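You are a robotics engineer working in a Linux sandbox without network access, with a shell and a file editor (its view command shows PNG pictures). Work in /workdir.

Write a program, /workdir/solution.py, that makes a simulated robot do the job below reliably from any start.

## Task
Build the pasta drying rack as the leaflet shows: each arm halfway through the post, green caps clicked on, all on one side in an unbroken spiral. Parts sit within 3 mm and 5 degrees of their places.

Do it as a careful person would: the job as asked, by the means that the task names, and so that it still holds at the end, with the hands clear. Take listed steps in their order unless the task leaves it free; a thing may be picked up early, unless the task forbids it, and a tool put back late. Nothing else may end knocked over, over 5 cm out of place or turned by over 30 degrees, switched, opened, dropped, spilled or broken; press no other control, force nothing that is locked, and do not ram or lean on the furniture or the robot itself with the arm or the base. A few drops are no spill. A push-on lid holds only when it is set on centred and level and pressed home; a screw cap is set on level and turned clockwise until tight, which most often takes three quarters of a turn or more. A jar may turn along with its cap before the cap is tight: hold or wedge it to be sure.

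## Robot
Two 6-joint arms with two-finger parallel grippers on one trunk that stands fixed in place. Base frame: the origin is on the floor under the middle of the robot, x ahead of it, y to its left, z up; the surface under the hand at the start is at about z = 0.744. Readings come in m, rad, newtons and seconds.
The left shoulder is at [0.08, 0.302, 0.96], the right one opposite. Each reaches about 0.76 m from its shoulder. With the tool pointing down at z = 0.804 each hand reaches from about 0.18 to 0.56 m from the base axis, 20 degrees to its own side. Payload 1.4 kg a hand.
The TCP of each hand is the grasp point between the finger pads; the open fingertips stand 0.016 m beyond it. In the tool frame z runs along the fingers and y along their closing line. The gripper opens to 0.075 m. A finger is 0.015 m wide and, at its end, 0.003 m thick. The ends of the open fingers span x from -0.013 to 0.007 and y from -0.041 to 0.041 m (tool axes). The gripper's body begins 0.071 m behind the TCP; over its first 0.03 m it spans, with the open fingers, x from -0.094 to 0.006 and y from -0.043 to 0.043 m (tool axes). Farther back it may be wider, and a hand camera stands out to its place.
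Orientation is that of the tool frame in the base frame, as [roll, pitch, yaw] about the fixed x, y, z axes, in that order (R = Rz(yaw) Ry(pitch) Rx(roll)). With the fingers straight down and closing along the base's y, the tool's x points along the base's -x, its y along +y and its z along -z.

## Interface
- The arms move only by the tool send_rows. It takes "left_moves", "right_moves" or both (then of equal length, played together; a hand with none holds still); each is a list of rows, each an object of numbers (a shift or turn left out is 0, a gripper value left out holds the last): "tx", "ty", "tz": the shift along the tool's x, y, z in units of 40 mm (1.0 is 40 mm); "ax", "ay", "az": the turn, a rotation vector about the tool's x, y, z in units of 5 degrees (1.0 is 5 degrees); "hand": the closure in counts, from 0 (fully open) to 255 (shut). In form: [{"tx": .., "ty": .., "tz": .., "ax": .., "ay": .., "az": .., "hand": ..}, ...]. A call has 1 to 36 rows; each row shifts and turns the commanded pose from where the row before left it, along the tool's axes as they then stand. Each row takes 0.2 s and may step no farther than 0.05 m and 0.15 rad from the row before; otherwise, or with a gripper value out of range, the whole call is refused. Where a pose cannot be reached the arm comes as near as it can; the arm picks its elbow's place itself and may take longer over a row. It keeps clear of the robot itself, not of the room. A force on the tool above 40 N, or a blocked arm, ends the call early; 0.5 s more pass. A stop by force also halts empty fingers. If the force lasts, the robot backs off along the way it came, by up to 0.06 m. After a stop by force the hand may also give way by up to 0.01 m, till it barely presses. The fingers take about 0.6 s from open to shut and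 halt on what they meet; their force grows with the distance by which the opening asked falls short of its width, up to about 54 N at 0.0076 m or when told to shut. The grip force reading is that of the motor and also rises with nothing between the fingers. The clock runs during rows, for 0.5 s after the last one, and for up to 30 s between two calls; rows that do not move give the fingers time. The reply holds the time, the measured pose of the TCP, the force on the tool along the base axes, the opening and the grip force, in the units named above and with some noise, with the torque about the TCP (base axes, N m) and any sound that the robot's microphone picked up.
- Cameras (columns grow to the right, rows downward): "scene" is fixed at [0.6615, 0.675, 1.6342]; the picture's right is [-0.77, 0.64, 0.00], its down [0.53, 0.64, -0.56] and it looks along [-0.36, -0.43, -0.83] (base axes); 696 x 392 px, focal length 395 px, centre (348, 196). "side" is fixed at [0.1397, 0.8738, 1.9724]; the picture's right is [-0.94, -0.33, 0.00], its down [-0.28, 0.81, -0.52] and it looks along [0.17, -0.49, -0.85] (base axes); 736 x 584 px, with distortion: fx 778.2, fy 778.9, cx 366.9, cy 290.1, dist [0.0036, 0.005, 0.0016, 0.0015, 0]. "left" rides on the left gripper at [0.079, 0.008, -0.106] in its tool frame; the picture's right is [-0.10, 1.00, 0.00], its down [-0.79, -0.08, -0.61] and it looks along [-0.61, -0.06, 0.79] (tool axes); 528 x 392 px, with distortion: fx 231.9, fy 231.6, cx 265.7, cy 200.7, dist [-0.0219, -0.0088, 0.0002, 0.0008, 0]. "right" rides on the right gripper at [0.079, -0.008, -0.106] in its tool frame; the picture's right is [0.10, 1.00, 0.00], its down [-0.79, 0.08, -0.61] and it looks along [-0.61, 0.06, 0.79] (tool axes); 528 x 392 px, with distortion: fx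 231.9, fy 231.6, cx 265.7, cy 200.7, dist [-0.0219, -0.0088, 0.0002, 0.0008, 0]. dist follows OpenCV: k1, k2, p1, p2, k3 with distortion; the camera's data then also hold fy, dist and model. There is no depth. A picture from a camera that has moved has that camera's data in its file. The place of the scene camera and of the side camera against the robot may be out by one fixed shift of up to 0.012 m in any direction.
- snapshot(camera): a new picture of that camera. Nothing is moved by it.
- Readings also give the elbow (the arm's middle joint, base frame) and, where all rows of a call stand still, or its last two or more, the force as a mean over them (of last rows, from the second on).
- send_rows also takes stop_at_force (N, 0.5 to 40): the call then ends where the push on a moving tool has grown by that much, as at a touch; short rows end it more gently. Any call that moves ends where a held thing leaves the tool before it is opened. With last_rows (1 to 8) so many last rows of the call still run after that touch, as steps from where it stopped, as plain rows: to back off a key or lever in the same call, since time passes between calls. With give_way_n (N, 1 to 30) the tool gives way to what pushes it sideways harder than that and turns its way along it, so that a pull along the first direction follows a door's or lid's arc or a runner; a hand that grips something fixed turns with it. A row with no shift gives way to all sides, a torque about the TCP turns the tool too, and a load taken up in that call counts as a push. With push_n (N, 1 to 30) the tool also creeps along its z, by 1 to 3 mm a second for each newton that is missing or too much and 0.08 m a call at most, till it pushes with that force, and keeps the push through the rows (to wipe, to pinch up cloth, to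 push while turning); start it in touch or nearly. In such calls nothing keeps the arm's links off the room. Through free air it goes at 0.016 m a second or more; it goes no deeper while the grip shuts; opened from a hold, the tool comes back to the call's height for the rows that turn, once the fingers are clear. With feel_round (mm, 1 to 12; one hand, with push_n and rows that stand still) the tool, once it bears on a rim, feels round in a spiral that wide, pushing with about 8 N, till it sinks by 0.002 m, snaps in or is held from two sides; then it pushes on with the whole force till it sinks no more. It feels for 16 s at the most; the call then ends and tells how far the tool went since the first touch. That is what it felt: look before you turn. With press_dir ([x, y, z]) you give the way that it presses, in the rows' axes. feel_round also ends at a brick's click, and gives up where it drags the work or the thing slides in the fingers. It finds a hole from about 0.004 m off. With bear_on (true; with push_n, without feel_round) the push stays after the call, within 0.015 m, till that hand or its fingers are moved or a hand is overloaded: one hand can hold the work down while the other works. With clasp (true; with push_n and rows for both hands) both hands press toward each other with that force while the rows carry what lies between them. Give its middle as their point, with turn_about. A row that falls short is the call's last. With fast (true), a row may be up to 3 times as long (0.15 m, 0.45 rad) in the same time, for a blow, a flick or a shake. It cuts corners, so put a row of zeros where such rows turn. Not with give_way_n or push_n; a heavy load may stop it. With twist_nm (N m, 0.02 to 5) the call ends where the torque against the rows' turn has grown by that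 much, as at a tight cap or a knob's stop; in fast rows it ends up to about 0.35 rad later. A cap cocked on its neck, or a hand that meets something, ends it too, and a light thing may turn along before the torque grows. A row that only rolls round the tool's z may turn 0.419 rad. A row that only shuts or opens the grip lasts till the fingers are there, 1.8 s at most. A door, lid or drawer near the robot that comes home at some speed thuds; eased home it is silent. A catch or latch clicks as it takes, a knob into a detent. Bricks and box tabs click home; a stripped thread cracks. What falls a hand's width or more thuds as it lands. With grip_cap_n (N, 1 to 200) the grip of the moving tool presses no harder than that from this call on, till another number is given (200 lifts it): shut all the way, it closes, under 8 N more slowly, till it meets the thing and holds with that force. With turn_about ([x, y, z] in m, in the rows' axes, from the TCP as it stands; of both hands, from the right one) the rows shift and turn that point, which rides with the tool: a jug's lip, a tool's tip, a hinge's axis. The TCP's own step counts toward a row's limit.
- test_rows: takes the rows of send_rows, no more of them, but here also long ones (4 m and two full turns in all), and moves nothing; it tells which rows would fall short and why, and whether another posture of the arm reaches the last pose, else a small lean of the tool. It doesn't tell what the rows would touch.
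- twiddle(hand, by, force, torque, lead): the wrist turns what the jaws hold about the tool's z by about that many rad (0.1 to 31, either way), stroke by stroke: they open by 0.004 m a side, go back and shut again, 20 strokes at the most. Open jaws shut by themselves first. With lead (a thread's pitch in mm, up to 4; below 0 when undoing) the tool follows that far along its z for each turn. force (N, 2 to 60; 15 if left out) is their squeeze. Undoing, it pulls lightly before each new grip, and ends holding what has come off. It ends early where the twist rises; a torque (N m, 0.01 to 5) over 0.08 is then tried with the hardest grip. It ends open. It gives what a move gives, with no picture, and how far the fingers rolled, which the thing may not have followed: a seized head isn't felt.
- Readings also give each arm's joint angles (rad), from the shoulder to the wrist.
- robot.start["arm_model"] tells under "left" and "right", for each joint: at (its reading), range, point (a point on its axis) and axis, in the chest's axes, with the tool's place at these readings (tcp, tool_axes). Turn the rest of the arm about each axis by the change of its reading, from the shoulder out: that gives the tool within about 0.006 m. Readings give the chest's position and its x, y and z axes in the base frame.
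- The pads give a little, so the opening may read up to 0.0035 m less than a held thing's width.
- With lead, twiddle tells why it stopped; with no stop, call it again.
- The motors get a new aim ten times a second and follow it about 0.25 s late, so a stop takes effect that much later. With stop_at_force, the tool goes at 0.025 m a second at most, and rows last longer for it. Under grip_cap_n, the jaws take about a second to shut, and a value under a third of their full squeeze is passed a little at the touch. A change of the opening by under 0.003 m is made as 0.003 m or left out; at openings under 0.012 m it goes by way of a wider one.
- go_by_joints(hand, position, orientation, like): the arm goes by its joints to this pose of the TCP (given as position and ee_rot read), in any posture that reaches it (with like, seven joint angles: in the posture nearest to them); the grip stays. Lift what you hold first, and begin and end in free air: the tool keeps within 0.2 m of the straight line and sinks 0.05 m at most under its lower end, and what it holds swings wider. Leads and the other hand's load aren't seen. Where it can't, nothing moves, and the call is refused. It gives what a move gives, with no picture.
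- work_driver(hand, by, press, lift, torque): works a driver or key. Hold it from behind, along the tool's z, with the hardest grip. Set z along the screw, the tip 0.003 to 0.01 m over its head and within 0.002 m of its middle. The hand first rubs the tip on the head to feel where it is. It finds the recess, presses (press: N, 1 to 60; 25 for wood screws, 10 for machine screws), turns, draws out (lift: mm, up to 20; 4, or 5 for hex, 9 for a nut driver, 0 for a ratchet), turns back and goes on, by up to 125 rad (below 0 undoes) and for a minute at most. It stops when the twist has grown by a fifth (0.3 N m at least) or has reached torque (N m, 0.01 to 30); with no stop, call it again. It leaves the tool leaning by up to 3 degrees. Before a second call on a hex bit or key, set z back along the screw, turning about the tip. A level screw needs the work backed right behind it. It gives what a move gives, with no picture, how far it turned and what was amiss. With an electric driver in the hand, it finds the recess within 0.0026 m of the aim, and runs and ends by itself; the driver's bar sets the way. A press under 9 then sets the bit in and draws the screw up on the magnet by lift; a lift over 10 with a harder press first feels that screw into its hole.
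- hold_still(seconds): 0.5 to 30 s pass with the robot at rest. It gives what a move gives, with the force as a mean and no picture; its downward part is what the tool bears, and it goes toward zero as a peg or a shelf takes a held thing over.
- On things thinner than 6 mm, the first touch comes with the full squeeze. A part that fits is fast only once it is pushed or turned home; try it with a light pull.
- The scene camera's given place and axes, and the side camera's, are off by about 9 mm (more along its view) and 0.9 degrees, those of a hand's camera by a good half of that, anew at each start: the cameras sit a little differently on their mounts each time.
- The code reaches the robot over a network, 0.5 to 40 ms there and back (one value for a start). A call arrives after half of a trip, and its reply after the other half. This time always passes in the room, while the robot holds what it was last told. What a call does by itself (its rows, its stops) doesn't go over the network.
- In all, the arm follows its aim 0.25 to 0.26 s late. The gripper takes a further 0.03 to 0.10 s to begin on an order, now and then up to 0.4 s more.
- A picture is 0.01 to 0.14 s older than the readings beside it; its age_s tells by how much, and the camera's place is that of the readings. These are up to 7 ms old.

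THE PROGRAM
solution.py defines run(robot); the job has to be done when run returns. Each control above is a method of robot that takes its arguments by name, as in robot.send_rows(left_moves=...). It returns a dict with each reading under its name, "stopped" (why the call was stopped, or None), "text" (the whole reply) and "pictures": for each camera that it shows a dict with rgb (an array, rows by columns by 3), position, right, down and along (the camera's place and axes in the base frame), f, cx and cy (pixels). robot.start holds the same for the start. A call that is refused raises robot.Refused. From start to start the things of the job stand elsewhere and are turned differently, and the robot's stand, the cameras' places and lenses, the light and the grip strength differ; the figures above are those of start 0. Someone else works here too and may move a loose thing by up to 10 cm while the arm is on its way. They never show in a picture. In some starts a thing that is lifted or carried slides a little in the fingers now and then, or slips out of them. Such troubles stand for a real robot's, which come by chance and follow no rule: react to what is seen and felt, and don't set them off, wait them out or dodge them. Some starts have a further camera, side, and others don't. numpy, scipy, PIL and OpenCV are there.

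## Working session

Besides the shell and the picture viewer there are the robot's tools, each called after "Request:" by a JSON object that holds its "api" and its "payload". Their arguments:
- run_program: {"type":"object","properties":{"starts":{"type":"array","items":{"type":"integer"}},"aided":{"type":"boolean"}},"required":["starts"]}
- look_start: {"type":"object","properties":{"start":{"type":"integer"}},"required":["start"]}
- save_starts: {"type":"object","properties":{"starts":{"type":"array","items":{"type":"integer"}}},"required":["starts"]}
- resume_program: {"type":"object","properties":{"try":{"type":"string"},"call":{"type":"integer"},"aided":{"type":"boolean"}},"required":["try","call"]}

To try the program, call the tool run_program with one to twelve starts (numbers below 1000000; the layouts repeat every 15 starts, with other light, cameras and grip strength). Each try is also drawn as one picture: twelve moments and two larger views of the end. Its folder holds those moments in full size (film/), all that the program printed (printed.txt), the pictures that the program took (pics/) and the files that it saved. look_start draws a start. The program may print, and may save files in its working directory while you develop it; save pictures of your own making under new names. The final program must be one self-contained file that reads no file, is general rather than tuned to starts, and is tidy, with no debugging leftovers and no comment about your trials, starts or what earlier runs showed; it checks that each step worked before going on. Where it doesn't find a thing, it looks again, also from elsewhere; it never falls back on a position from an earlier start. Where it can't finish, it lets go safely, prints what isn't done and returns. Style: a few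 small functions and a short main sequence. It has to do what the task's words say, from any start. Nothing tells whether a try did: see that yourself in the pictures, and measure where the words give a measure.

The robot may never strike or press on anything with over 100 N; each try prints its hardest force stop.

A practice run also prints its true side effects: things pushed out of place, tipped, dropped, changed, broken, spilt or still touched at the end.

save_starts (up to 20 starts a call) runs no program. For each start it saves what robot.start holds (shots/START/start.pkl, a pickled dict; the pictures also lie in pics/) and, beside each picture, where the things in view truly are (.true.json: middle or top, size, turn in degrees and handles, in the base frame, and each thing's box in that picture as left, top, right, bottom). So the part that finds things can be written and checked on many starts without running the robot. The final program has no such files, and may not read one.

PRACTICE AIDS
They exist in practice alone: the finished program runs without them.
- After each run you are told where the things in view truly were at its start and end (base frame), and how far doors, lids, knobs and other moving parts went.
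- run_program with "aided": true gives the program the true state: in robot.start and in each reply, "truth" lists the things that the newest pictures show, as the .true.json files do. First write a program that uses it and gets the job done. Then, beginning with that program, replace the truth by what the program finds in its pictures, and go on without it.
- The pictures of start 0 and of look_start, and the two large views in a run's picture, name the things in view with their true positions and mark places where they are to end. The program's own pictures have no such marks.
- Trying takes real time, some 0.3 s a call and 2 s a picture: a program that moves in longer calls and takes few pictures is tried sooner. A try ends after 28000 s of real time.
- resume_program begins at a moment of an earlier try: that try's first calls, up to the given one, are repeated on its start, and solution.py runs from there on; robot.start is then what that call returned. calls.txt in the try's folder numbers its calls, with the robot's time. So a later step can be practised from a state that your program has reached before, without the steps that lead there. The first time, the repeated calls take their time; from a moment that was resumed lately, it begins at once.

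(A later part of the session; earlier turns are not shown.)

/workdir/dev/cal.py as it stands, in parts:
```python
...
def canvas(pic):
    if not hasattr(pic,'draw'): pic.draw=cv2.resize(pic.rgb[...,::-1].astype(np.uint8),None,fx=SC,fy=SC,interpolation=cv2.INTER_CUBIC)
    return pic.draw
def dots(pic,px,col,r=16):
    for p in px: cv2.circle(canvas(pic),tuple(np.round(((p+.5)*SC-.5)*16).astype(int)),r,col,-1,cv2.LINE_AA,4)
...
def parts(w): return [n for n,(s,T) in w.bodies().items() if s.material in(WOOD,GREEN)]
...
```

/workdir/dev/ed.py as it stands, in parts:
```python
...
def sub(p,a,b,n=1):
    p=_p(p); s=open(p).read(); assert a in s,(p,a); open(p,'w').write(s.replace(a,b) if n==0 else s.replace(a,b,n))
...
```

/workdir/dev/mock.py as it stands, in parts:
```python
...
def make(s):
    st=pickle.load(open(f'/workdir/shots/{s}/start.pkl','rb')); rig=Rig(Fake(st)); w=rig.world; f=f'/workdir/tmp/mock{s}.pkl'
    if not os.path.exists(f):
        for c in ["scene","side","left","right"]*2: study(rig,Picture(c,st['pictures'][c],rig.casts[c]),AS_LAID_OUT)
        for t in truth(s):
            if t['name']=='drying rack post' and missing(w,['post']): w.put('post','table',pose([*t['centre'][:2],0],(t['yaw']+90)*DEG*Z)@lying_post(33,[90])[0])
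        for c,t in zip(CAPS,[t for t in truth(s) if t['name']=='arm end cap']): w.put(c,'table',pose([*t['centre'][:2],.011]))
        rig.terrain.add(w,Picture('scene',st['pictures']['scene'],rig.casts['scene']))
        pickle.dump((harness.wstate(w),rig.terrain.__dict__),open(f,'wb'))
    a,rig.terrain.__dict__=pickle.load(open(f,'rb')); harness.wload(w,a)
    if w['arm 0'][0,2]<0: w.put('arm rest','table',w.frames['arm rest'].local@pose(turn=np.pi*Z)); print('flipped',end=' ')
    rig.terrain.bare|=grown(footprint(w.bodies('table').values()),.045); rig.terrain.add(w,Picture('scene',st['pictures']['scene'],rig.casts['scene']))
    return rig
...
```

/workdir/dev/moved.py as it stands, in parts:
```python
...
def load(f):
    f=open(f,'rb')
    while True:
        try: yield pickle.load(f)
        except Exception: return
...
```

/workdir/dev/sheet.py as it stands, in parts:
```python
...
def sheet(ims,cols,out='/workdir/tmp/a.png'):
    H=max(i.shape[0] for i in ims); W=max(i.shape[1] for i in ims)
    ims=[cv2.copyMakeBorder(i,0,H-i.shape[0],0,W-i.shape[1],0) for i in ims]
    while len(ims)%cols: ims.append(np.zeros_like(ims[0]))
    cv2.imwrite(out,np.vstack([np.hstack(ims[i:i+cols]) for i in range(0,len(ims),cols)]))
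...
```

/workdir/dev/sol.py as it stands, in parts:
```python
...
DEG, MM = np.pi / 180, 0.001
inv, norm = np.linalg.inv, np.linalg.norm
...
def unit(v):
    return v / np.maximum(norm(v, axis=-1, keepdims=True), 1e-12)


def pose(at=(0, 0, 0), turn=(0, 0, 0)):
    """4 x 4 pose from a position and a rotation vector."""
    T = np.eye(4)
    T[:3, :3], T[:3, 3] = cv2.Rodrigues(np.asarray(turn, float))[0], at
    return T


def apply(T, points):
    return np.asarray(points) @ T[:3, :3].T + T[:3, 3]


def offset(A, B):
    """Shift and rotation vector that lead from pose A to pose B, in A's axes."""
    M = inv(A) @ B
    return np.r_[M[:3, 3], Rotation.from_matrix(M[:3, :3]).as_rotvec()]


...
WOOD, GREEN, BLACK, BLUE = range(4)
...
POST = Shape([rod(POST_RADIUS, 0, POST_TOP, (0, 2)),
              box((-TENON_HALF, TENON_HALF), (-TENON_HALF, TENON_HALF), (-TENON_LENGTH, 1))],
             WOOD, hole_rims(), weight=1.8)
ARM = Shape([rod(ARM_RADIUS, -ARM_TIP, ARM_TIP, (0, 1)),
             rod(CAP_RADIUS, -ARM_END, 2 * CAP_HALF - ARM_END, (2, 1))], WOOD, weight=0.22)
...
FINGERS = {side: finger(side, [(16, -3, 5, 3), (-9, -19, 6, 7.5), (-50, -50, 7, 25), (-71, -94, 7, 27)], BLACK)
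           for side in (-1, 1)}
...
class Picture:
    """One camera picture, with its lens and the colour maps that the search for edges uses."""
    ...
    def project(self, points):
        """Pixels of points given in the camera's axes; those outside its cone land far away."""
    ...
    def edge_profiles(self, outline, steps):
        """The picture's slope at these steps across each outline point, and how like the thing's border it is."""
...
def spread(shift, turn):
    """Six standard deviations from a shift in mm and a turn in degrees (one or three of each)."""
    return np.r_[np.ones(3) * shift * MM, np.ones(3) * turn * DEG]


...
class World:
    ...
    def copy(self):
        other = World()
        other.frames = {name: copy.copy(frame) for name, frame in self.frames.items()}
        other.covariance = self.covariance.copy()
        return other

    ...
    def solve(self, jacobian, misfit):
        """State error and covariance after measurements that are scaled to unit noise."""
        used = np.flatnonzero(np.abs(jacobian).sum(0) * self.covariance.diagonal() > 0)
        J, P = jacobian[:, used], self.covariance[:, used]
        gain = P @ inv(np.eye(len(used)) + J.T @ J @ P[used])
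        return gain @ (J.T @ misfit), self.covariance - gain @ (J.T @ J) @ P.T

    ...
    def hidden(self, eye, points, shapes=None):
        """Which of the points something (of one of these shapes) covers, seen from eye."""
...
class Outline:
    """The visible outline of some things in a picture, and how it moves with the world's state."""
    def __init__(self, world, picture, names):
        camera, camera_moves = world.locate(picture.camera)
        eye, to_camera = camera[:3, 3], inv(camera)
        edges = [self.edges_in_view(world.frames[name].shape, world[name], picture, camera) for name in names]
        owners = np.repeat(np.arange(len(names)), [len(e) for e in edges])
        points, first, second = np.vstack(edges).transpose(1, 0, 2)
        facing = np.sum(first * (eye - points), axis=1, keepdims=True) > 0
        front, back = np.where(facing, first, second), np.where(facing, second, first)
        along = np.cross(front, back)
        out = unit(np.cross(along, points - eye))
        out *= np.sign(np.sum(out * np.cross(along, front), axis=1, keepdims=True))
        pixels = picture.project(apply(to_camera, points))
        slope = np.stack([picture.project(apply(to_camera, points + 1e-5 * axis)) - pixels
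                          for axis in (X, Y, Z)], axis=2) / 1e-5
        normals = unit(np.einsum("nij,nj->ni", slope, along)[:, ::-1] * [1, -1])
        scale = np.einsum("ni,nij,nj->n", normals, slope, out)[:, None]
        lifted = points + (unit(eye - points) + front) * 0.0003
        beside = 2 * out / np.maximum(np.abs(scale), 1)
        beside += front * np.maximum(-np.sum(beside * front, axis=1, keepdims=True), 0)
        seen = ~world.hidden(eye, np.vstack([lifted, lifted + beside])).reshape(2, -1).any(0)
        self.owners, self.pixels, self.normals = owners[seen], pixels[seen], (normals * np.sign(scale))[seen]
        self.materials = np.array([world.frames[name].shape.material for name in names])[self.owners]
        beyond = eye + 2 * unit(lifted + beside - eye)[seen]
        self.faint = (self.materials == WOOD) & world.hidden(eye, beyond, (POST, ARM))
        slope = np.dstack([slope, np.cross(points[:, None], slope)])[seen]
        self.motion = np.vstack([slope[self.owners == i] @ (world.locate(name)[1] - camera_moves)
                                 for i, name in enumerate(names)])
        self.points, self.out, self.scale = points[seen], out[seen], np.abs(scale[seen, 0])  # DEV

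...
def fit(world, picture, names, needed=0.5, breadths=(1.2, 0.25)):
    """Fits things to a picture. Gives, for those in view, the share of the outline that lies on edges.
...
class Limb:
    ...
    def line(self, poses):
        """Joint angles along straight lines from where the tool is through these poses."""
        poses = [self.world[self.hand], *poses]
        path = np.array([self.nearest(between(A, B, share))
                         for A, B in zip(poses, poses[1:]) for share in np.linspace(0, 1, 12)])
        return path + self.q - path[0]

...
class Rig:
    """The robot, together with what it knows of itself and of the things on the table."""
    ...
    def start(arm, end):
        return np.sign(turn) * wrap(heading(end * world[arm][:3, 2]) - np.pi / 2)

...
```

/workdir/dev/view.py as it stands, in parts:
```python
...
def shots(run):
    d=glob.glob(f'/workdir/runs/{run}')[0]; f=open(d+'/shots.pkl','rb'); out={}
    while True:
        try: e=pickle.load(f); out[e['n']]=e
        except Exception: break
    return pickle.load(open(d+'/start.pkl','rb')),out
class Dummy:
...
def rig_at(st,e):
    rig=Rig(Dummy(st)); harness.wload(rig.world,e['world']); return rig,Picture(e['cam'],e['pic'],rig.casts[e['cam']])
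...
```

View /workdir/tmp/a.png

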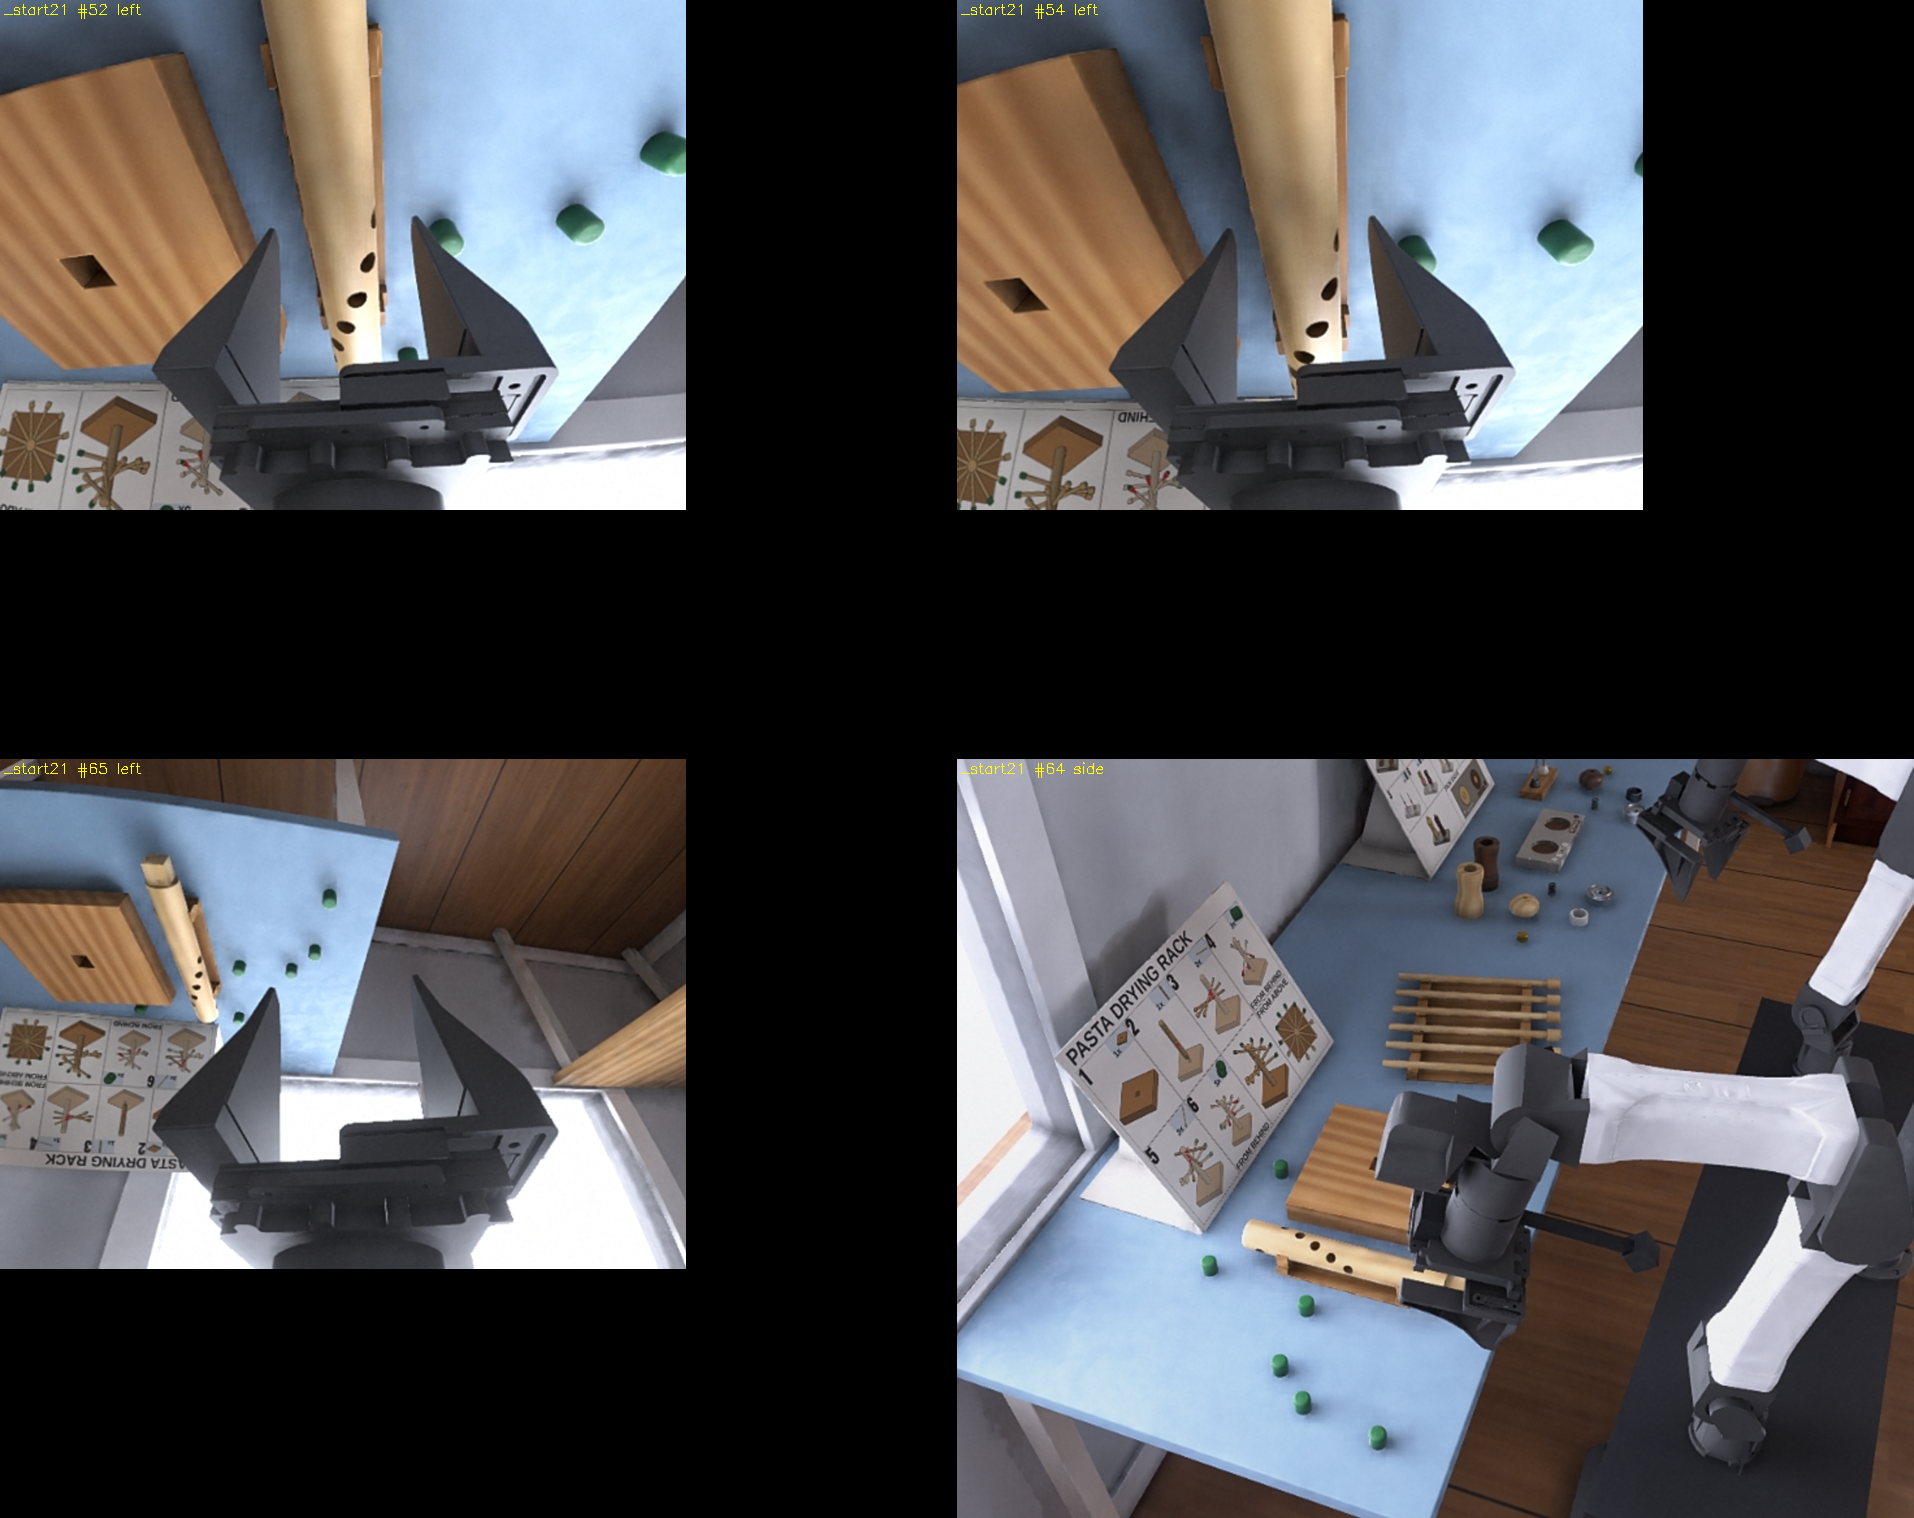

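```bash
cd /workdir/dev && grep -n "finger" ../src/*.py | cut -c1-140; cat cal.py | head -50; cat > t31.py <<'E'
from view import *
ims=[]
for run in ['022_start21','022_start16','022_start80','022_start55']:
    st,S=shots(run); n=[k for k in S if S[k]['cam']=='left' and k>50][0]
    rig,p=rig_at(st,S[n]); w=rig.world; F=['left finger -1','left finger 1']
    dots(p,Outline(w,p,F).pixels,(0,255,255)); a=w.frames['left camera'].local; sd=np.sqrt(w.covariance.diagonal()[w.frames['left camera'].slot])/spread(1,1)
    ims.append(canvas(p)[400:900,450:1200]); print(run,fit(w,p,F),offset(a,w.frames['left camera'].local)/spread(1,1),sd)
sheet(ims,2)
E
python3 t31.py
```

```text
../src/a_geometry.py:72:    """Tool pose whose fingers point along the heading yaw, pitch below the horizontal."""
../src/b_shapes.py:94:def finger(side, sections, material=None):
../src/b_shapes.py:95:    """Part of a finger whose pad lies in the plane y = 0, from sections (z, x from, x to, thickness)."""
../src/b_shapes.py:112:FINGERS = {side: finger(side, [(16, -3, 5, 3), (-9, -19, 6, 7.5), (-50, -50, 7, 25), (-71, -94, 7, 27)], BLACK)
../src/d_armmodel.py:43:            world.put(f"{hand} finger {side}", hand, pose(), shape=shape)
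../src/d_armmodel.py:53:        open_fingers(self.world, self.hand, self.width)
../src/d_armmodel.py:119:def open_fingers(world, hand, width):
../src/d_armmodel.py:121:        world.read(f"{hand} finger {side}", pose(side * width / 2 * Y))
../src/f_plan.py:44:        open_fingers(world, limb.hand, limb.width if width is None else width)
../src/g_rig.py:129:        """Opens or shuts the fingers; gives the opening that they come to."""
../src/i_handling.py:65:    """Shuts the fingers on a thing, looking on the way whether it is still in its place."""
../src/i_handling.py:78:        raise Setback(f"the {hand} fingers did not get hold of {name}")
../src/i_handling.py:81:def centre_in_fingers(world, hand, name):
../src/i_handling.py:97:    centre_in_fingers(rig.world, hand, name)
../src/i_handling.py:107:    """Eases any push, opens the fingers and draws them back."""
../src/i_handling.py:166:    centre_in_fingers(world, taker, name)
import os; os.environ['OPENBLAS_NUM_THREADS']='1'
import sys,time,pickle; sys.path.insert(0,'/workdir/dev')
import sol
from sol import *
from sheet import load,sheet
np.set_printoptions(precision=2,suppress=True,linewidth=170)
SC=3; VERB=True
def canvas(pic):
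    if not hasattr(pic,'draw'): pic.draw=cv2.resize(pic.rgb[...,::-1].astype(np.uint8),None,fx=SC,fy=SC,interpolation=cv2.INTER_CUBIC)
    return pic.draw
def dots(pic,px,col,r=16):
    for p in px: cv2.circle(canvas(pic),tuple(np.round(((p+.5)*SC-.5)*16).astype(int)),r,col,-1,cv2.LINE_AA,4)
def short(n): return ''.join(w[0] if not w[-1].isdigit() else w for w in n.split())
def trace(w,pic,names,o,miss,shares):
    dots(pic,o.pixels[abs(miss)<1.2],(0,255,0)); dots(pic,o.pixels[abs(miss)>=1.2],(0,0,255))
    if VERB: print('  ',pic.camera[:5],' '.join(f'{short(n)}:{s*100:.0f}' for n,s in shares.items()))
sol.TRACE=trace
def setup(start,th):
    w=World(); limbs={}
    for h in HANDS: limbs[h]=Limb(w,h,tool_reading(start,h),Picture(h,start['pictures'][h]).given_pose); limbs[h].open_to(.075)
    for c in('scene','side'): w.put(c+' camera',None,Picture(c,start['pictures'][c]).given_pose,spread(10,.7))
    n={'arm':0,'cap':0}
    for t in th:
        k=t['name'].split()[-1]; T=pose(t['centre'],t['yaw']*DEG*Z)
        if k=='base': w.put('base',None,T@pose(.018*Z),spread(.3,(0,0,.3)),BASE)
        if k=='post': w.put('post',None,T@pose(turn=-np.pi/2*X)@pose(-(POST_TOP-TENON_LENGTH)/2*MM*Z),spread(1,(.3,.3,2)),POST)
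        if k=='arm': w.put(f'arm {n[k]}',None,T@pose(turn=-np.pi/2*X)@pose((ARM_END-ARM_TIP)/2*MM*Z),spread(.4,(.2,.3,0)),ARM); n[k]+=1
        if k=='cap': w.put(f'cap {n[k]}',None,T,spread(.3,0),CAP); n[k]+=1
    return w,limbs
def parts(w): return [n for n,(s,T) in w.bodies().items() if s.material in(WOOD,GREEN)]
def sequence(log,start,idx,th,need=.55,w=None):
    w,limbs=w or setup(start,th); pics={}
    for i in idx:
        e=log[i]
        for h in HANDS: limbs[h].follow(tool_reading(e['r'],h),True); limbs[h].open_to(e['r'][h+'_grip_width'])
        p=pics[i]=Picture(e['cam'],e['pic']); p.i=i
        if e['cam'] in HANDS: limbs[e['cam']].follow(p.given_pose@inv(limbs[e['cam']].mount))
        p.shares=fit(w,p,parts(w),need); p.__dict__.pop('edge_distance',0)
        p.T=w[p.camera]; p.bodies=w.bodies()
    return w,limbs,pics
def data(s):
    log=pickle.load(open(f'/workdir/runs/005_start{s}/log.pkl','rb')); start=pickle.load(open(f'/workdir/runs/005_start{s}/start.pkl','rb'))
    th={(t['name'],tuple(t['centre'])):t for e in log for t in e['truth']}
    return log,start,list(th.values())
   left  lf-1:6 lf1:29
022_start21 {'left finger -1': np.float64(0.0594059405940594), 'left finger 1': np.float64(0.2912621359223301)} [ 0. -0.  0. -0. -0. -0.] [0.9  1.02 1.18 0.23 0.33 0.32]
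   left  lf-1:46 lf1:38
022_start16 {'left finger -1': 0.45, 'left finger 1': np.float64(0.3786407766990291)} [ 0. -0.  0. -0. -0.  0.] [0.75 0.74 0.85 0.23 0.28 0.27]
   left  lf-1:35 lf1:38
022_start80 {'left finger -1': np.float64(0.34579439252336447), 'left finger 1': np.float64(0.37962962962962965)} [ 0.  0.  0.  0. -0.  0.] [0.76 0.7  0.98 0.27 0.31 0.29]
   left  lf-1:53 lf1:46
   left  lf-1:52
022_start55 {'left finger -1': np.float64(0.5212765957446809), 'left finger 1': np.float64(0.4583333333333333)} [-0.06  2.43 -0.45 -0.29  0.04  0.14] [0.93 2.06 1.71 0.35 0.34 0.32]
```

View /workdir/tmp/a.png

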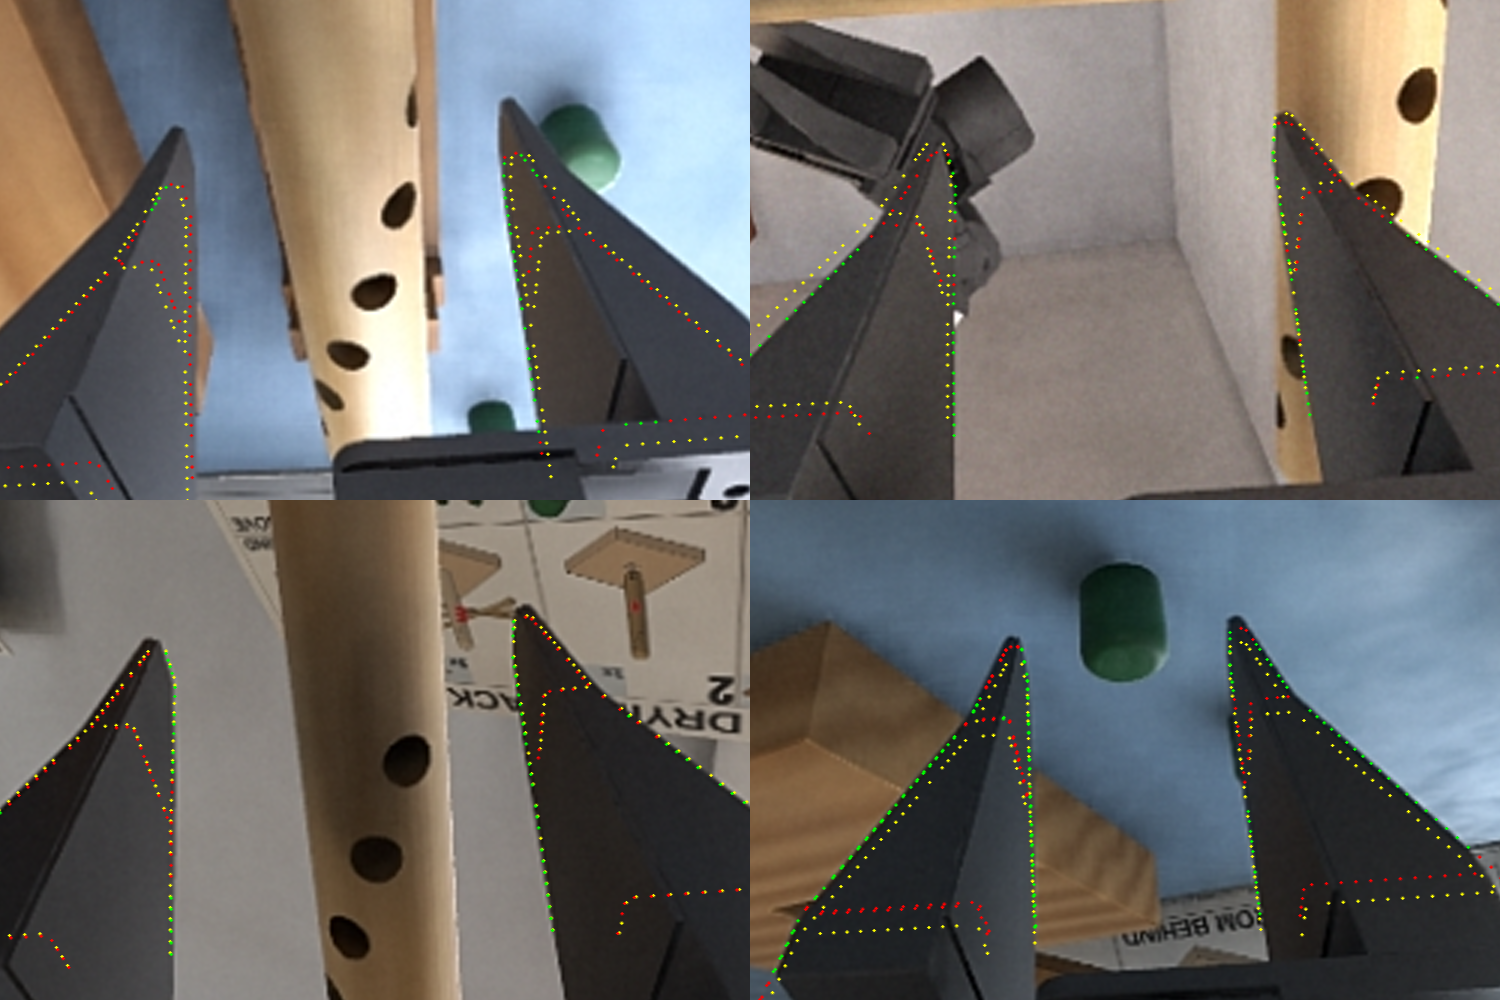

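```bash
cd /workdir && cat dev/ed.py && dev/e <<'E'
sub('c','''        seen = ~world.hidden(eye, np.vstack([lifted, lifted + beside])).reshape(2, -1).any(0)
        self.owners, self.pixels, self.normals = owners[seen], pixels[seen], (normals * np.sign(scale))[seen]
        self.materials = np.array([world.frames[name].shape.material for name in names])[self.owners]
        beyond = eye + 2 * unit(lifted + beside - eye)[seen]
        self.faint = (self.materials == WOOD) & world.hidden(eye, beyond, (POST, ARM))
''','''        materials = np.array([world.frames[name].shape.material for name in names])[owners]
        beyond = eye + 2 * unit(lifted + beside - eye)
        seen = ~world.hidden(eye, np.vstack([lifted, lifted + beside])).reshape(2, -1).any(0)
        seen[materials == BLACK] &= ~world.hidden(eye, beyond[materials == BLACK], FINGERS.values())
        self.owners, self.pixels, self.normals = owners[seen], pixels[seen], (normals * np.sign(scale))[seen]
        self.materials = materials[seen]
        self.faint = (self.materials == WOOD) & world.hidden(eye, beyond[seen], (POST, ARM))
''')
E
cd dev; cat > t31.py <<'E'
from view import *
import os
cal.VERB=False
ims=[];R=[]
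for s in sorted(map(int,os.listdir('/workdir/shots')))[::2]:
    st=pickle.load(open(f'/workdir/shots/{s}/start.pkl','rb')); rig=Rig(Dummy(st)); w=rig.world
    for h in HANDS:
        p=Picture(h,st['pictures'][h],rig.casts[h]); F=[f'{h} finger {i}' for i in FINGERS]; a=w.frames[h+' camera'].local
        sh=fit(w,p,F); o=offset(a,w.frames[h+' camera'].local)/spread(1,1); R.append(o)
        if min(sh.values())<.8: print(s,h,np.round(list(sh.values()),2),o); im=canvas(p)[400:900,450:1200].copy(); cv2.putText(im,f'{s} {h}',(5,25),0,1,(0,255,255),2); ims.append(cv2.resize(im,None,fx=.5,fy=.5,interpolation=cv2.INTER_AREA))
print(len(R),np.mean(R,0),np.std(R,0),np.abs(R).max(0),np.sqrt(w.covariance.diagonal()[w.frames['left camera'].slot])/spread(1,1))
sheet(ims[:20],4)
E
python3 t31.py
```

```text
import glob
def _p(p): return glob.glob(f'/workdir/src/{p}_*.py')[0] if len(p)==1 else p
def sub(p,a,b,n=1):
    p=_p(p); s=open(p).read(); assert a in s,(p,a); open(p,'w').write(s.replace(a,b) if n==0 else s.replace(a,b,n))
def cut(p,a,b,new):
    p=_p(p); s=open(p).read(); i=s.index(a); j=s.index(b,i) if b else len(s); open(p,'w').write(s[:i]+new+s[j:])
0 left [0.4  0.95] [-1.47  2.06 -5.75 -0.61 -0.65 -0.3 ]
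0 right [0.71 0.57] [-2.69 -1.22  0.71 -0.81  0.16 -0.47]
2 left [0.28 0.78] [ 3.98  0.1  -3.37 -0.61 -0.8  -0.58]
2 right [0.74 0.56] [ 0.77 -0.29 -5.81 -0.79  0.27 -0.36]
4 left [0.67 0.48] [  5.84   1.53 -12.99  -0.57   0.58   0.66]
4 right [0.72 0.62] [-0.11 -1.59  0.34 -0.36  0.43  0.4 ]
6 left [0.57 0.49] [ 3.02 -3.93 -1.87 -0.5   0.44  0.92]
6 right [0.73 0.61] [ -2.82  -0.86 -15.79  -1.02   0.25  -0.39]
8 left [0.35 0.79] [-0.75  0.68 -9.51 -0.62 -0.73 -0.63]
8 right [0.63 0.56] [-2.3  -6.88 -8.4  -0.67  0.16  0.23]
10 left [0.53 0.83] [ 4.2  -0.37 -1.21 -1.06 -0.16 -0.14]
10 right [0.68 0.55] [ 2.02  1.16 -5.11 -1.01  0.18 -0.51]
12 left [0.58 0.52] [ 2.33  0.87 -6.95 -0.41  0.01  0.46]
12 right [0.74 0.68] [-4.73 -8.85 -4.86 -0.89  0.68 -0.16]
14 left [0.6  0.53] [ 2.87  2.74 -6.84 -0.56  0.22  0.97]
14 right [0.78 0.57] [-3.68  1.82  1.96 -0.53  0.38 -0.  ]
17 left [0.39 0.87] [ -4.71   0.12 -17.85  -0.74  -0.58  -0.62]
17 right [0.79 0.52] [-6.29  0.69  6.47 -0.93  0.42  0.1 ]
19 left [0.33 0.82] [ 4.48  1.33 -9.12 -0.81 -0.52 -0.47]
19 right [0.61 0.51] [-1.4  -5.3   1.99 -0.2   0.14 -0.27]
21 left [0.27 0.86] [  1.46   0.22 -16.07  -0.95  -0.43  -0.61]
21 right [0.81 0.56] [-1.67  3.13 -1.19 -1.46  0.34 -0.52]
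23 left [0.43 0.85] [ -3.92  -1.13 -13.35  -0.61  -0.65  -0.75]
23 right [0.87 0.56] [-4.46 -0.27 -9.69 -0.41  0.69  0.72]
25 left [0.7  0.41] [ 2.74  3.85 -6.59 -0.43  0.38  0.79]
25 right [0.73 0.59] [  5.71  -4.84 -13.29  -0.34   0.44   0.04]
27 left [0.5  0.81] [-1.78 -2.05  7.72 -1.65 -0.39 -0.25]
27 right [0.79 0.63] [-0.37 -2.12 -5.4  -0.93  0.4  -0.07]
29 left [0.55 0.5 ] [ 5.32 -1.86 -4.62 -0.66  0.03  0.13]
29 right [0.69 0.63] [ -1.67  -3.14 -13.44  -0.82   0.1   -0.44]
31 left [0.55 0.51] [ 7.97 -2.2  -4.44 -0.6   0.03  0.26]
31 right [0.65 0.56] [ 0.55  1.04 -5.   -1.15  0.32 -0.03]
33 left [0.42 0.85] [  1.24   1.34 -12.06  -0.72  -0.52  -0.72]
33 right [0.77 0.54] [ 0.79  0.94 -6.98 -0.74  0.1  -0.96]
35 left [0.51 0.86] [ 2.24 -0.07 -2.85 -1.44 -0.44 -0.05]
35 right [0.69 0.51] [-4.92 -0.94 -4.67 -0.67  0.43  0.01]
37 left [0.73 0.48] [  0.67  -2.17 -18.82  -0.21   0.31   0.59]
37 right [0.94 0.35] [ 2.61 -5.11  0.29 -0.83  1.07  0.6 ]
39 left [0.25 0.82] [ 2.42 -4.63 -1.15 -0.51 -0.82 -0.2 ]
39 right [0.63 0.54] [ 1.3  -6.03  1.04 -0.79  0.25 -0.58]
41 left [0.56 0.54] [ -0.68  -4.51 -17.19  -0.62   0.39   0.85]
41 right [0.68 0.56] [-3.18  0.08 -7.18 -0.67 -0.01 -0.76]
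43 left [0.56 0.77] [  2.76  -1.79 -10.37  -0.59  -0.29  -0.44]
43 right [0.78 0.55] [-4.24  0.8   1.24 -1.68  0.37 -0.14]
45 left [0.61 0.73] [-0.92 -4.15 -1.1  -1.36 -0.14 -0.14]
45 right [0.76 0.47] [ 1.31 -1.78 -9.97 -0.29  0.61  0.12]
47 left [0.4  0.85] [ 6.86  4.96 -0.72 -0.41 -0.38 -0.15]
47 right [0.63 0.57] [-0.71 -0.77 -6.59 -1.    0.46  0.54]
49 left [0.43 0.8 ] [ 6.7   4.92 -4.88 -0.44 -0.62  0.15]
49 right [0.7  0.55] [ -3.21 -10.9   -1.    -0.82   0.23  -0.52]
51 left [0.41 0.82] [ 2.75 -5.18 -9.48 -0.49 -0.79 -0.41]
51 right [0.7 0.6] [ 0.68  0.13 -4.59 -0.64  0.26 -0.23]
53 left [0.44 0.82] [-0.79 -0.25 -9.83 -0.58 -0.64 -0.66]
53 right [0.78 0.47] [-1.3   4.27 -0.09 -0.52  0.38  0.34]
55 left [0.38 0.81] [ -4.79  -1.76 -12.83  -0.64  -0.78  -0.44]
55 right [0.64 0.54] [-1.18  1.03  6.19 -0.69  0.16 -0.01]
57 left [0.63 0.55] [  2.33   1.4  -13.37  -0.38   0.05   0.76]
57 right [0.79 0.54] [-2.31 -3.13 -3.65 -1.03  0.35 -0.3 ]
59 left [0.61 0.51] [ 5.79 -3.79 -8.15 -0.38  0.34  0.95]
59 right [0.77 0.55] [ 5.29 -1.2  -0.44 -0.71  0.53  0.29]
61 left [0.62 0.45] [  0.64  -5.6  -19.14  -0.19   0.37   0.64]
61 right [0.68 0.53] [-3.2   1.65  5.83 -1.12  0.21 -0.07]
63 left [0.79 0.45] [-4.13 -1.04 -7.64 -0.46  0.25  0.72]
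63 right [0.65 0.53] [-1.49 -0.44 -9.65 -0.63  0.26 -0.45]
65 left [0.56 0.58] [12.08 -2.1  -7.98 -0.18 -0.33 -0.66]
65 right [0.81 0.51] [ -1.43   3.17 -13.34  -0.74   0.48   0.37]
67 left [0.7  0.45] [  0.51   2.9  -18.47  -0.39   0.25   0.62]
67 right [0.8  0.48] [  3.2   -5.01 -10.89  -0.44   0.66   0.56]
69 left [0.59 0.51] [  5.8    6.55 -14.47  -0.38   0.29   0.58]
69 right [0.75 0.66] [-2.92 -0.39 -0.1  -0.9   0.41 -0.28]
71 left [0.42 0.84] [  1.97  -1.91 -15.9   -0.42  -0.52  -0.4 ]
71 right [0.66 0.54] [-4.17  3.25 -1.35 -0.62  0.28 -0.01]
73 left [0.48 0.83] [ 2.42 -0.18 -3.16 -0.64 -0.71 -0.39]
73 right [0.67 0.55] [ 2.69  0.67  3.85 -1.1   0.42 -0.3 ]
75 left [0.58 0.64] [ 5.96  0.48 -5.1  -1.47  0.07  0.15]
75 right [0.67 0.6 ] [-0.81 -7.38 -4.51 -0.65  0.46 -0.01]
77 left [0.58 0.55] [ 7.69  0.48 -2.38 -0.63  0.2   0.25]
77 right [0.67 0.51] [-2.4  -6.15  2.03 -0.63  0.42  0.24]
79 left [0.62 0.51] [-0.96 -5.   -9.4  -0.41 -0.12  0.26]
79 right [0.74 0.52] [ 0.87 -5.12  2.58 -0.13  0.24 -0.28]
81 left [0.69 0.5 ] [  5.73  -0.02 -16.15  -0.52   0.37   0.23]
81 right [0.74 0.61] [ 1.54 -3.65  3.68 -0.96  0.42 -0.02]
83 left [0.55 0.52] [ 0.03 -3.11  3.7  -0.77  0.1   0.68]
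83 right [0.71 0.55] [ -1.01  -3.01 -21.03  -0.4    0.2   -0.15]
85 left [0.47 0.84] [ 1.48 -3.48 -0.16 -0.33 -0.57 -0.2 ]
85 right [0.57 0.6 ] [ 1.66 -2.12  1.06 -0.37  0.02 -0.45]
87 left [0.47 0.86] [ -1.22   0.93 -10.14  -0.57  -0.7   -0.51]
87 right [0.79 0.67] [ 1.35 -4.61 -7.55 -0.93  0.29 -0.62]
89 left [0.4  0.82] [ 5.5   0.05  8.2  -0.97 -0.86 -0.55]
89 right [0.62 0.51] [-2.61 -3.56 -5.55 -0.48  0.27 -0.69]
103 left [0.53 0.69] [-0.48 -3.15  1.42 -0.27 -0.12  0.13]
103 right [0.63 0.63] [-1.25  0.23 -5.53 -0.98  0.33  0.03]
118 left [0.6  0.52] [  1.74  -4.42 -12.15  -0.63   0.11   0.52]
118 right [0.57 0.6 ] [ -4.65  -0.5  -10.96  -0.85   0.08  -0.04]
133 left [0.56 0.55] [ 1.39 -4.11 -7.57 -0.19 -0.11 -0.3 ]
133 right [0.71 0.62] [-0.44 -4.72 -8.28 -0.6   0.79  0.13]
96 [ 0.59 -1.29 -5.88 -0.68  0.08 -0.04] [3.47 3.12 6.62 0.32 0.43 0.47] [12.08 10.9  21.03  1.68  1.07  0.97] [0.98 0.71 0.28 0.32 0.35 0.25]
```

View /workdir/tmp/a.png

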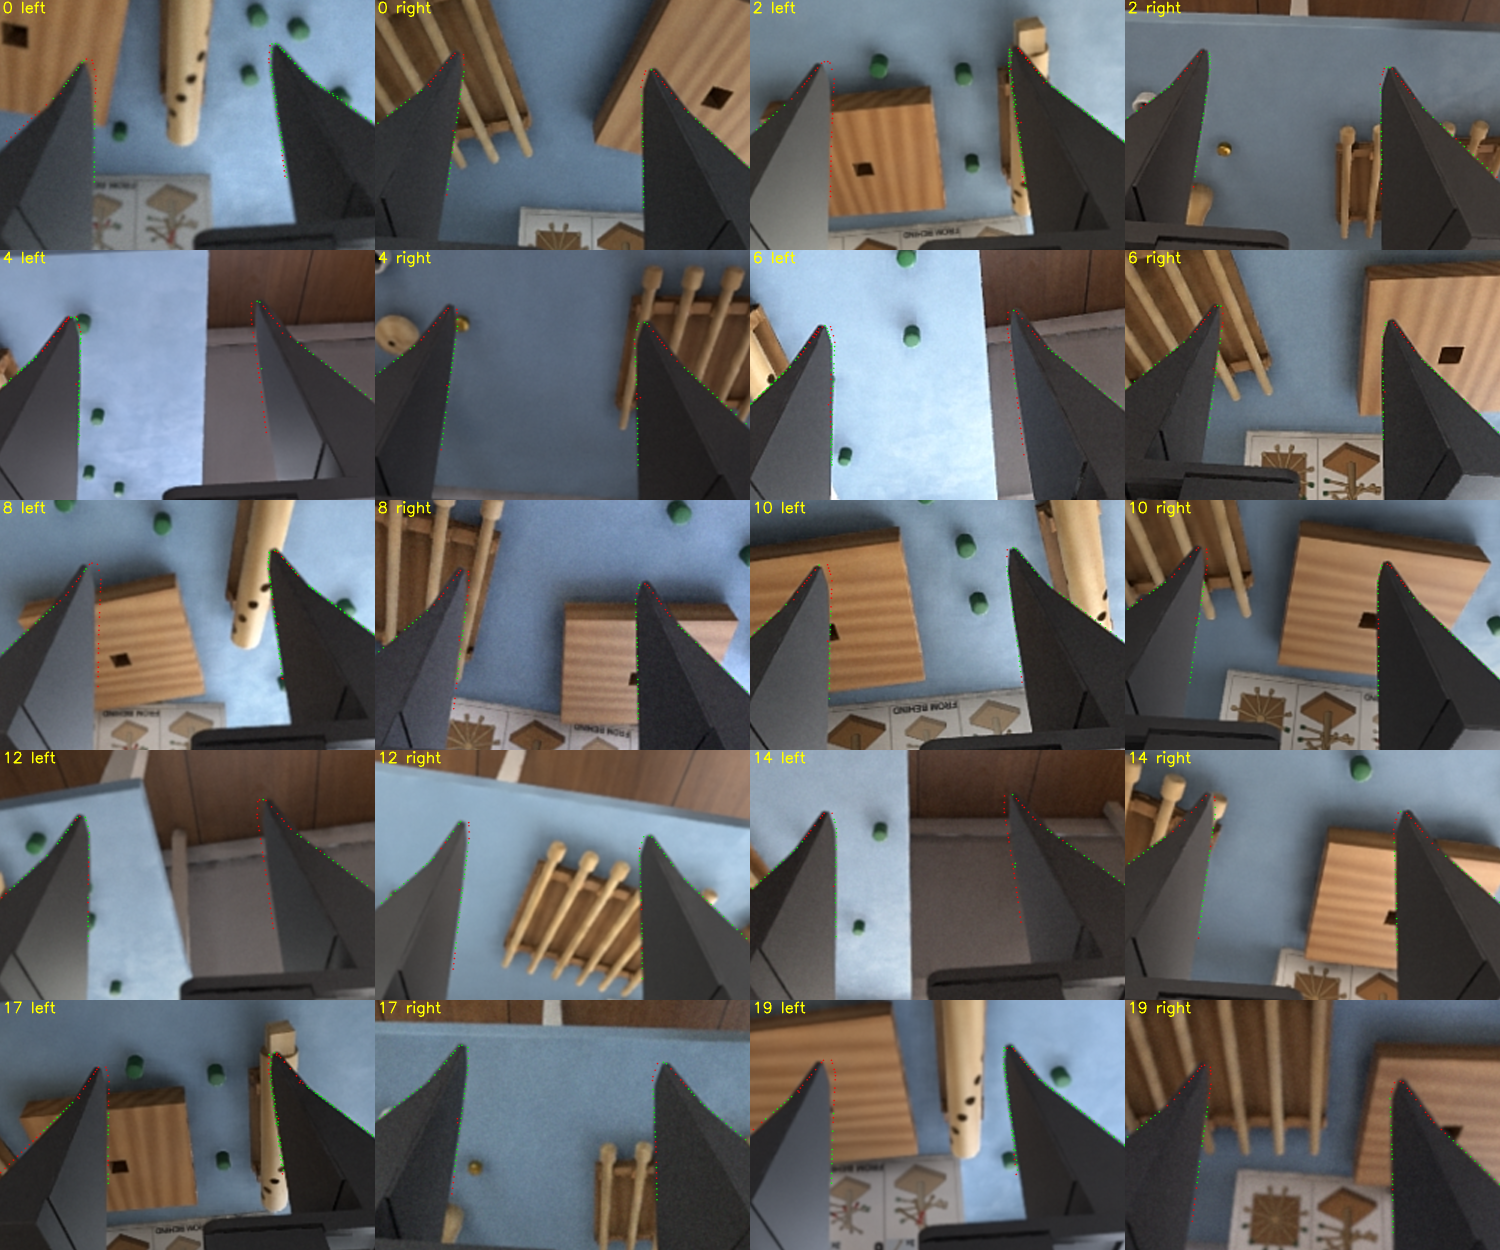

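```bash
cd /workdir/dev; cat > t32.py <<'E'
from view import *
import os
cal.VERB=False; sol.TRACE=lambda *a:0
D=[]
for s in sorted(map(int,os.listdir('/workdir/shots'))):
    st=pickle.load(open(f'/workdir/shots/{s}/start.pkl','rb')); rig=Rig(Dummy(st)); w=rig.world
    for h in HANDS:
        p=Picture(h,st['pictures'][h],rig.casts[h]); F=[f'{h} finger {i}' for i in FINGERS]; a=w.frames[h+' camera'].local
        sh=fit(w,p,F,0); o=Outline(w,p,F); steps=np.arange(-5,5.1,.25); slope,strength=p.edge_profiles(o,steps)
        b=np.argmax(strength*np.exp(-steps**2/30),1); ok=strength.max(1)>.3
        D.append(dict(s=s,h=h,mount=a,e=offset(a,w.frames[h+' camera'].local),px=(o.pixels+o.normals*steps[b,None])[ok],own=o.owners[ok],lens=(p.focal,p.centre,p.distortion),w=st[h+'_grip_width']))
pickle.dump(D,open('../tmp/fing.pkl','wb'))
E
python3 t32.py; cat > t33.py <<'E'
from cal import *
from scipy.sparse import lil_matrix
D=[d for d in pickle.load(open('../tmp/fing.pkl','rb')) if min((d['own']==0).sum(),(d['own']==1).sum())>40]; print(len(D))
P=Picture.__new__(Picture)
def secs(a): return np.c_[np.r_[a[0],a[1],a[2],-50],a[3:7],[a[11],6,6.5,7],a[7:11]]
def res(a,e,d):
    S=secs(a); P.focal,P.centre,P.distortion=d['lens']; T=inv(d['mount']@pose(e[:3],e[3:])); out=[]
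    for i,side in enumerate((-1,1)):
        L=np.array([[x0,0,z] for z,x0,x1,t in S[::-1]]+[[S[0,2],0,S[0,0]]]+[[x1,side*t,z] for z,x0,x1,t in S])*MM+side*d['w']/2*Y
        q=P.project(apply(T,L)); p=d['px'][d['own']==i]; v=np.diff(q,axis=0); r=p[:,None]-q[:-1]
        u=np.clip((r*v).sum(2)/(v*v).sum(1),0,1); dd=r-u[...,None]*v; k=norm(dd,axis=2).argmin(1); dd=dd[np.arange(len(p)),k]
        out.append(norm(dd,axis=1)*np.sign(dd[:,0]*v[k,1]-dd[:,1]*v[k,0]))
    r=np.concatenate(out); return np.r_[np.tanh(r/1.2)*1.2/1.0,e/spread((3.3,3.3,6.5),.35)]
a=np.array([16,8,-9,-3,-9,-19,-50,3,4.5,7.5,25,5.]); E=np.array([d['e'] for d in D]); a0=a.copy()
for it in range(14):
    H=np.eye(12)/9; g=(a-a0)/9; parts=[]; rr=[]
    for e,d in zip(E,D):
        r=res(a,e,d); A=np.array([(res(a+1e-3*u,e,d)-r)/1e-3 for u in np.eye(12)]).T; B=np.array([(res(a,e+1e-6*u,d)-r)/1e-6 for u in np.eye(6)]).T
        K=inv(B.T@B); H+=A.T@A-A.T@B@K@B.T@A; g+=A.T@r-A.T@B@K@B.T@r; parts.append((K@B.T@r,K@B.T@A)); rr.append(np.sqrt(np.mean(r[:-6]**2)))
    da=-np.linalg.solve(H+.01*np.diag(H.diagonal())*(it<5),g)*.7; a+=da; E+=np.array([-.7*u-V@da for u,V in parts])
    if it%3==1: print(round(np.mean(rr),3),a,E.mean(0)/spread(1,1),E.std(0)/spread(1,1))
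print(secs(a)); 
for h in HANDS: print(h,np.mean([e for e,d in zip(E,D) if d['h']==h],0)/spread(1,1))
E
python3 t33.py
```

```text
187
0.68 [ 17.09  10.26 -10.21  -4.53 -11.69 -26.59 -51.67   2.98   3.81   7.03  23.05   5.4 ] [ 0.68 -1.22  1.23 -0.04  0.01 -0.04] [3.03 3.02 6.24 0.18 0.14 0.27]
0.635 [ 18.12   8.97 -10.08  -5.43 -14.53 -27.78 -51.99   2.77   3.79   6.76  22.77   5.18] [ 0.71 -1.36  2.6   0.04  0.   -0.04] [3.02 2.98 6.21 0.2  0.14 0.27]
0.63 [ 18.85   6.56  -9.58  -5.75 -17.24 -27.94 -53.09   2.75   4.22   6.69  22.9    5.07] [ 0.71 -1.67  3.29  0.05  0.   -0.04] [3.02 2.97 6.21 0.2  0.15 0.27]
0.626 [ 19.37   6.3   -9.12  -5.79 -17.89 -27.95 -53.62   2.75   4.34   6.69  23.09   5.06] [ 0.71 -1.97  3.71  0.05  0.   -0.04] [3.02 2.97 6.21 0.2  0.15 0.27]
0.624 [ 19.75   6.51  -8.76  -5.81 -18.02 -27.96 -53.87   2.75   4.37   6.69  23.24   5.06] [ 0.71 -2.18  4.01  0.06  0.   -0.04] [3.03 2.97 6.21 0.2  0.15 0.27]
[[ 19.75  -5.81   5.06   2.75]
 [  6.51 -18.02   6.     4.37]
 [ -8.76 -27.96   6.5    6.69]
 [-50.   -53.87   7.    23.24]]
left [ 1.34 -2.34  4.41  0.07 -0.    0.02]
right [ 0.09 -2.03  3.62  0.04  0.   -0.09]
```

```bash
cd /workdir/dev; sed -i 's/^for it in range(14)/for it in range(11)/; s/E+=np.array(\[-.7\*u-V@da for u,V in parts\])/E+=np.array([-.7*u-V@da for u,V in parts])/; s/H=np.eye(12)\/9; g=(a-a0)\/9/W=np.r_[1e6,np.ones(10)\/9,1e6]; H=np.diag(W); g=(a-a0)*W/' t33.py; cat >> t33.py <<'E'
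im=np.full((900,1500,3),255,np.uint8)
for e,d in zip(E,D):
    T=d['mount']@pose(e[:3],e[3:]); f,c,k=d['lens']; xy=cv2.undistortPoints(d['px'][:,None],np.array([[f[0],0,c[0]],[0,f[1],c[1]],[0,0,1]]),np.array(k,float))[:,0]; R=np.c_[xy,np.ones(len(xy))]@T[:3,:3].T
    t=(.006-T[0,3])/R[:,0]; p=(T[:3,3]+R*t[:,None])/MM; side=d['own']*2-1; y=p[:,1]*side-d['w']/2/MM
    for yy,z,s in zip(y,p[:,2],side): cv2.circle(im,(int(200+750*((s>0)==(d['h']=='left'))+yy*16),int((22-z)*16)),1,(255,0,0) if s>0 else (0,0,255),-1)
for o in (200,950):
    for y in range(-10,25,5): cv2.line(im,(o+y*16,0),(o+y*16,900),(200,200,200))
for z in range(-30,21,5): cv2.line(im,(0,(22-z)*16),(1500,(22-z)*16),(200,200,200)); cv2.putText(im,str(z),(0,(22-z)*16),0,.5,0)
cv2.imwrite('../tmp/a.png',im)
E
python3 t33.py
```

```text
187
0.684 [ 16.     9.32 -11.49  -4.81 -11.88 -26.98 -51.13   3.12   3.59   6.87  22.39   5.  ] [ 0.67 -0.52  0.59 -0.09  0.01 -0.05] [3.02 3.   6.24 0.18 0.14 0.27]
0.646 [ 16.     7.45 -12.11  -5.66 -14.26 -27.87 -50.75   2.9    3.65   6.74  21.99   5.  ] [ 0.7  -0.3   1.11 -0.04  0.   -0.04] [3.02 2.98 6.21 0.19 0.14 0.27]
0.645 [ 16.     4.27 -12.26  -5.93 -16.91 -27.9  -51.29   2.87   4.18   6.74  21.94   5.  ] [ 0.71 -0.28  1.18 -0.04  0.   -0.04] [3.02 2.98 6.21 0.19 0.15 0.27]
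0.645 [ 16.     3.3  -12.31  -5.96 -17.7  -27.88 -51.53   2.88   4.34   6.75  21.94   5.  ] [ 0.71 -0.27  1.19 -0.04  0.   -0.04] [3.02 2.97 6.21 0.19 0.15 0.27]
[[ 16.    -5.96   5.     2.88]
 [  3.3  -17.7    6.     4.34]
 [-12.31 -27.88   6.5    6.75]
 [-50.   -51.53   7.    21.94]]
left [ 1.32 -0.43  1.6  -0.02  0.01  0.03]
right [ 0.12 -0.12  0.78 -0.05 -0.01 -0.09]
```

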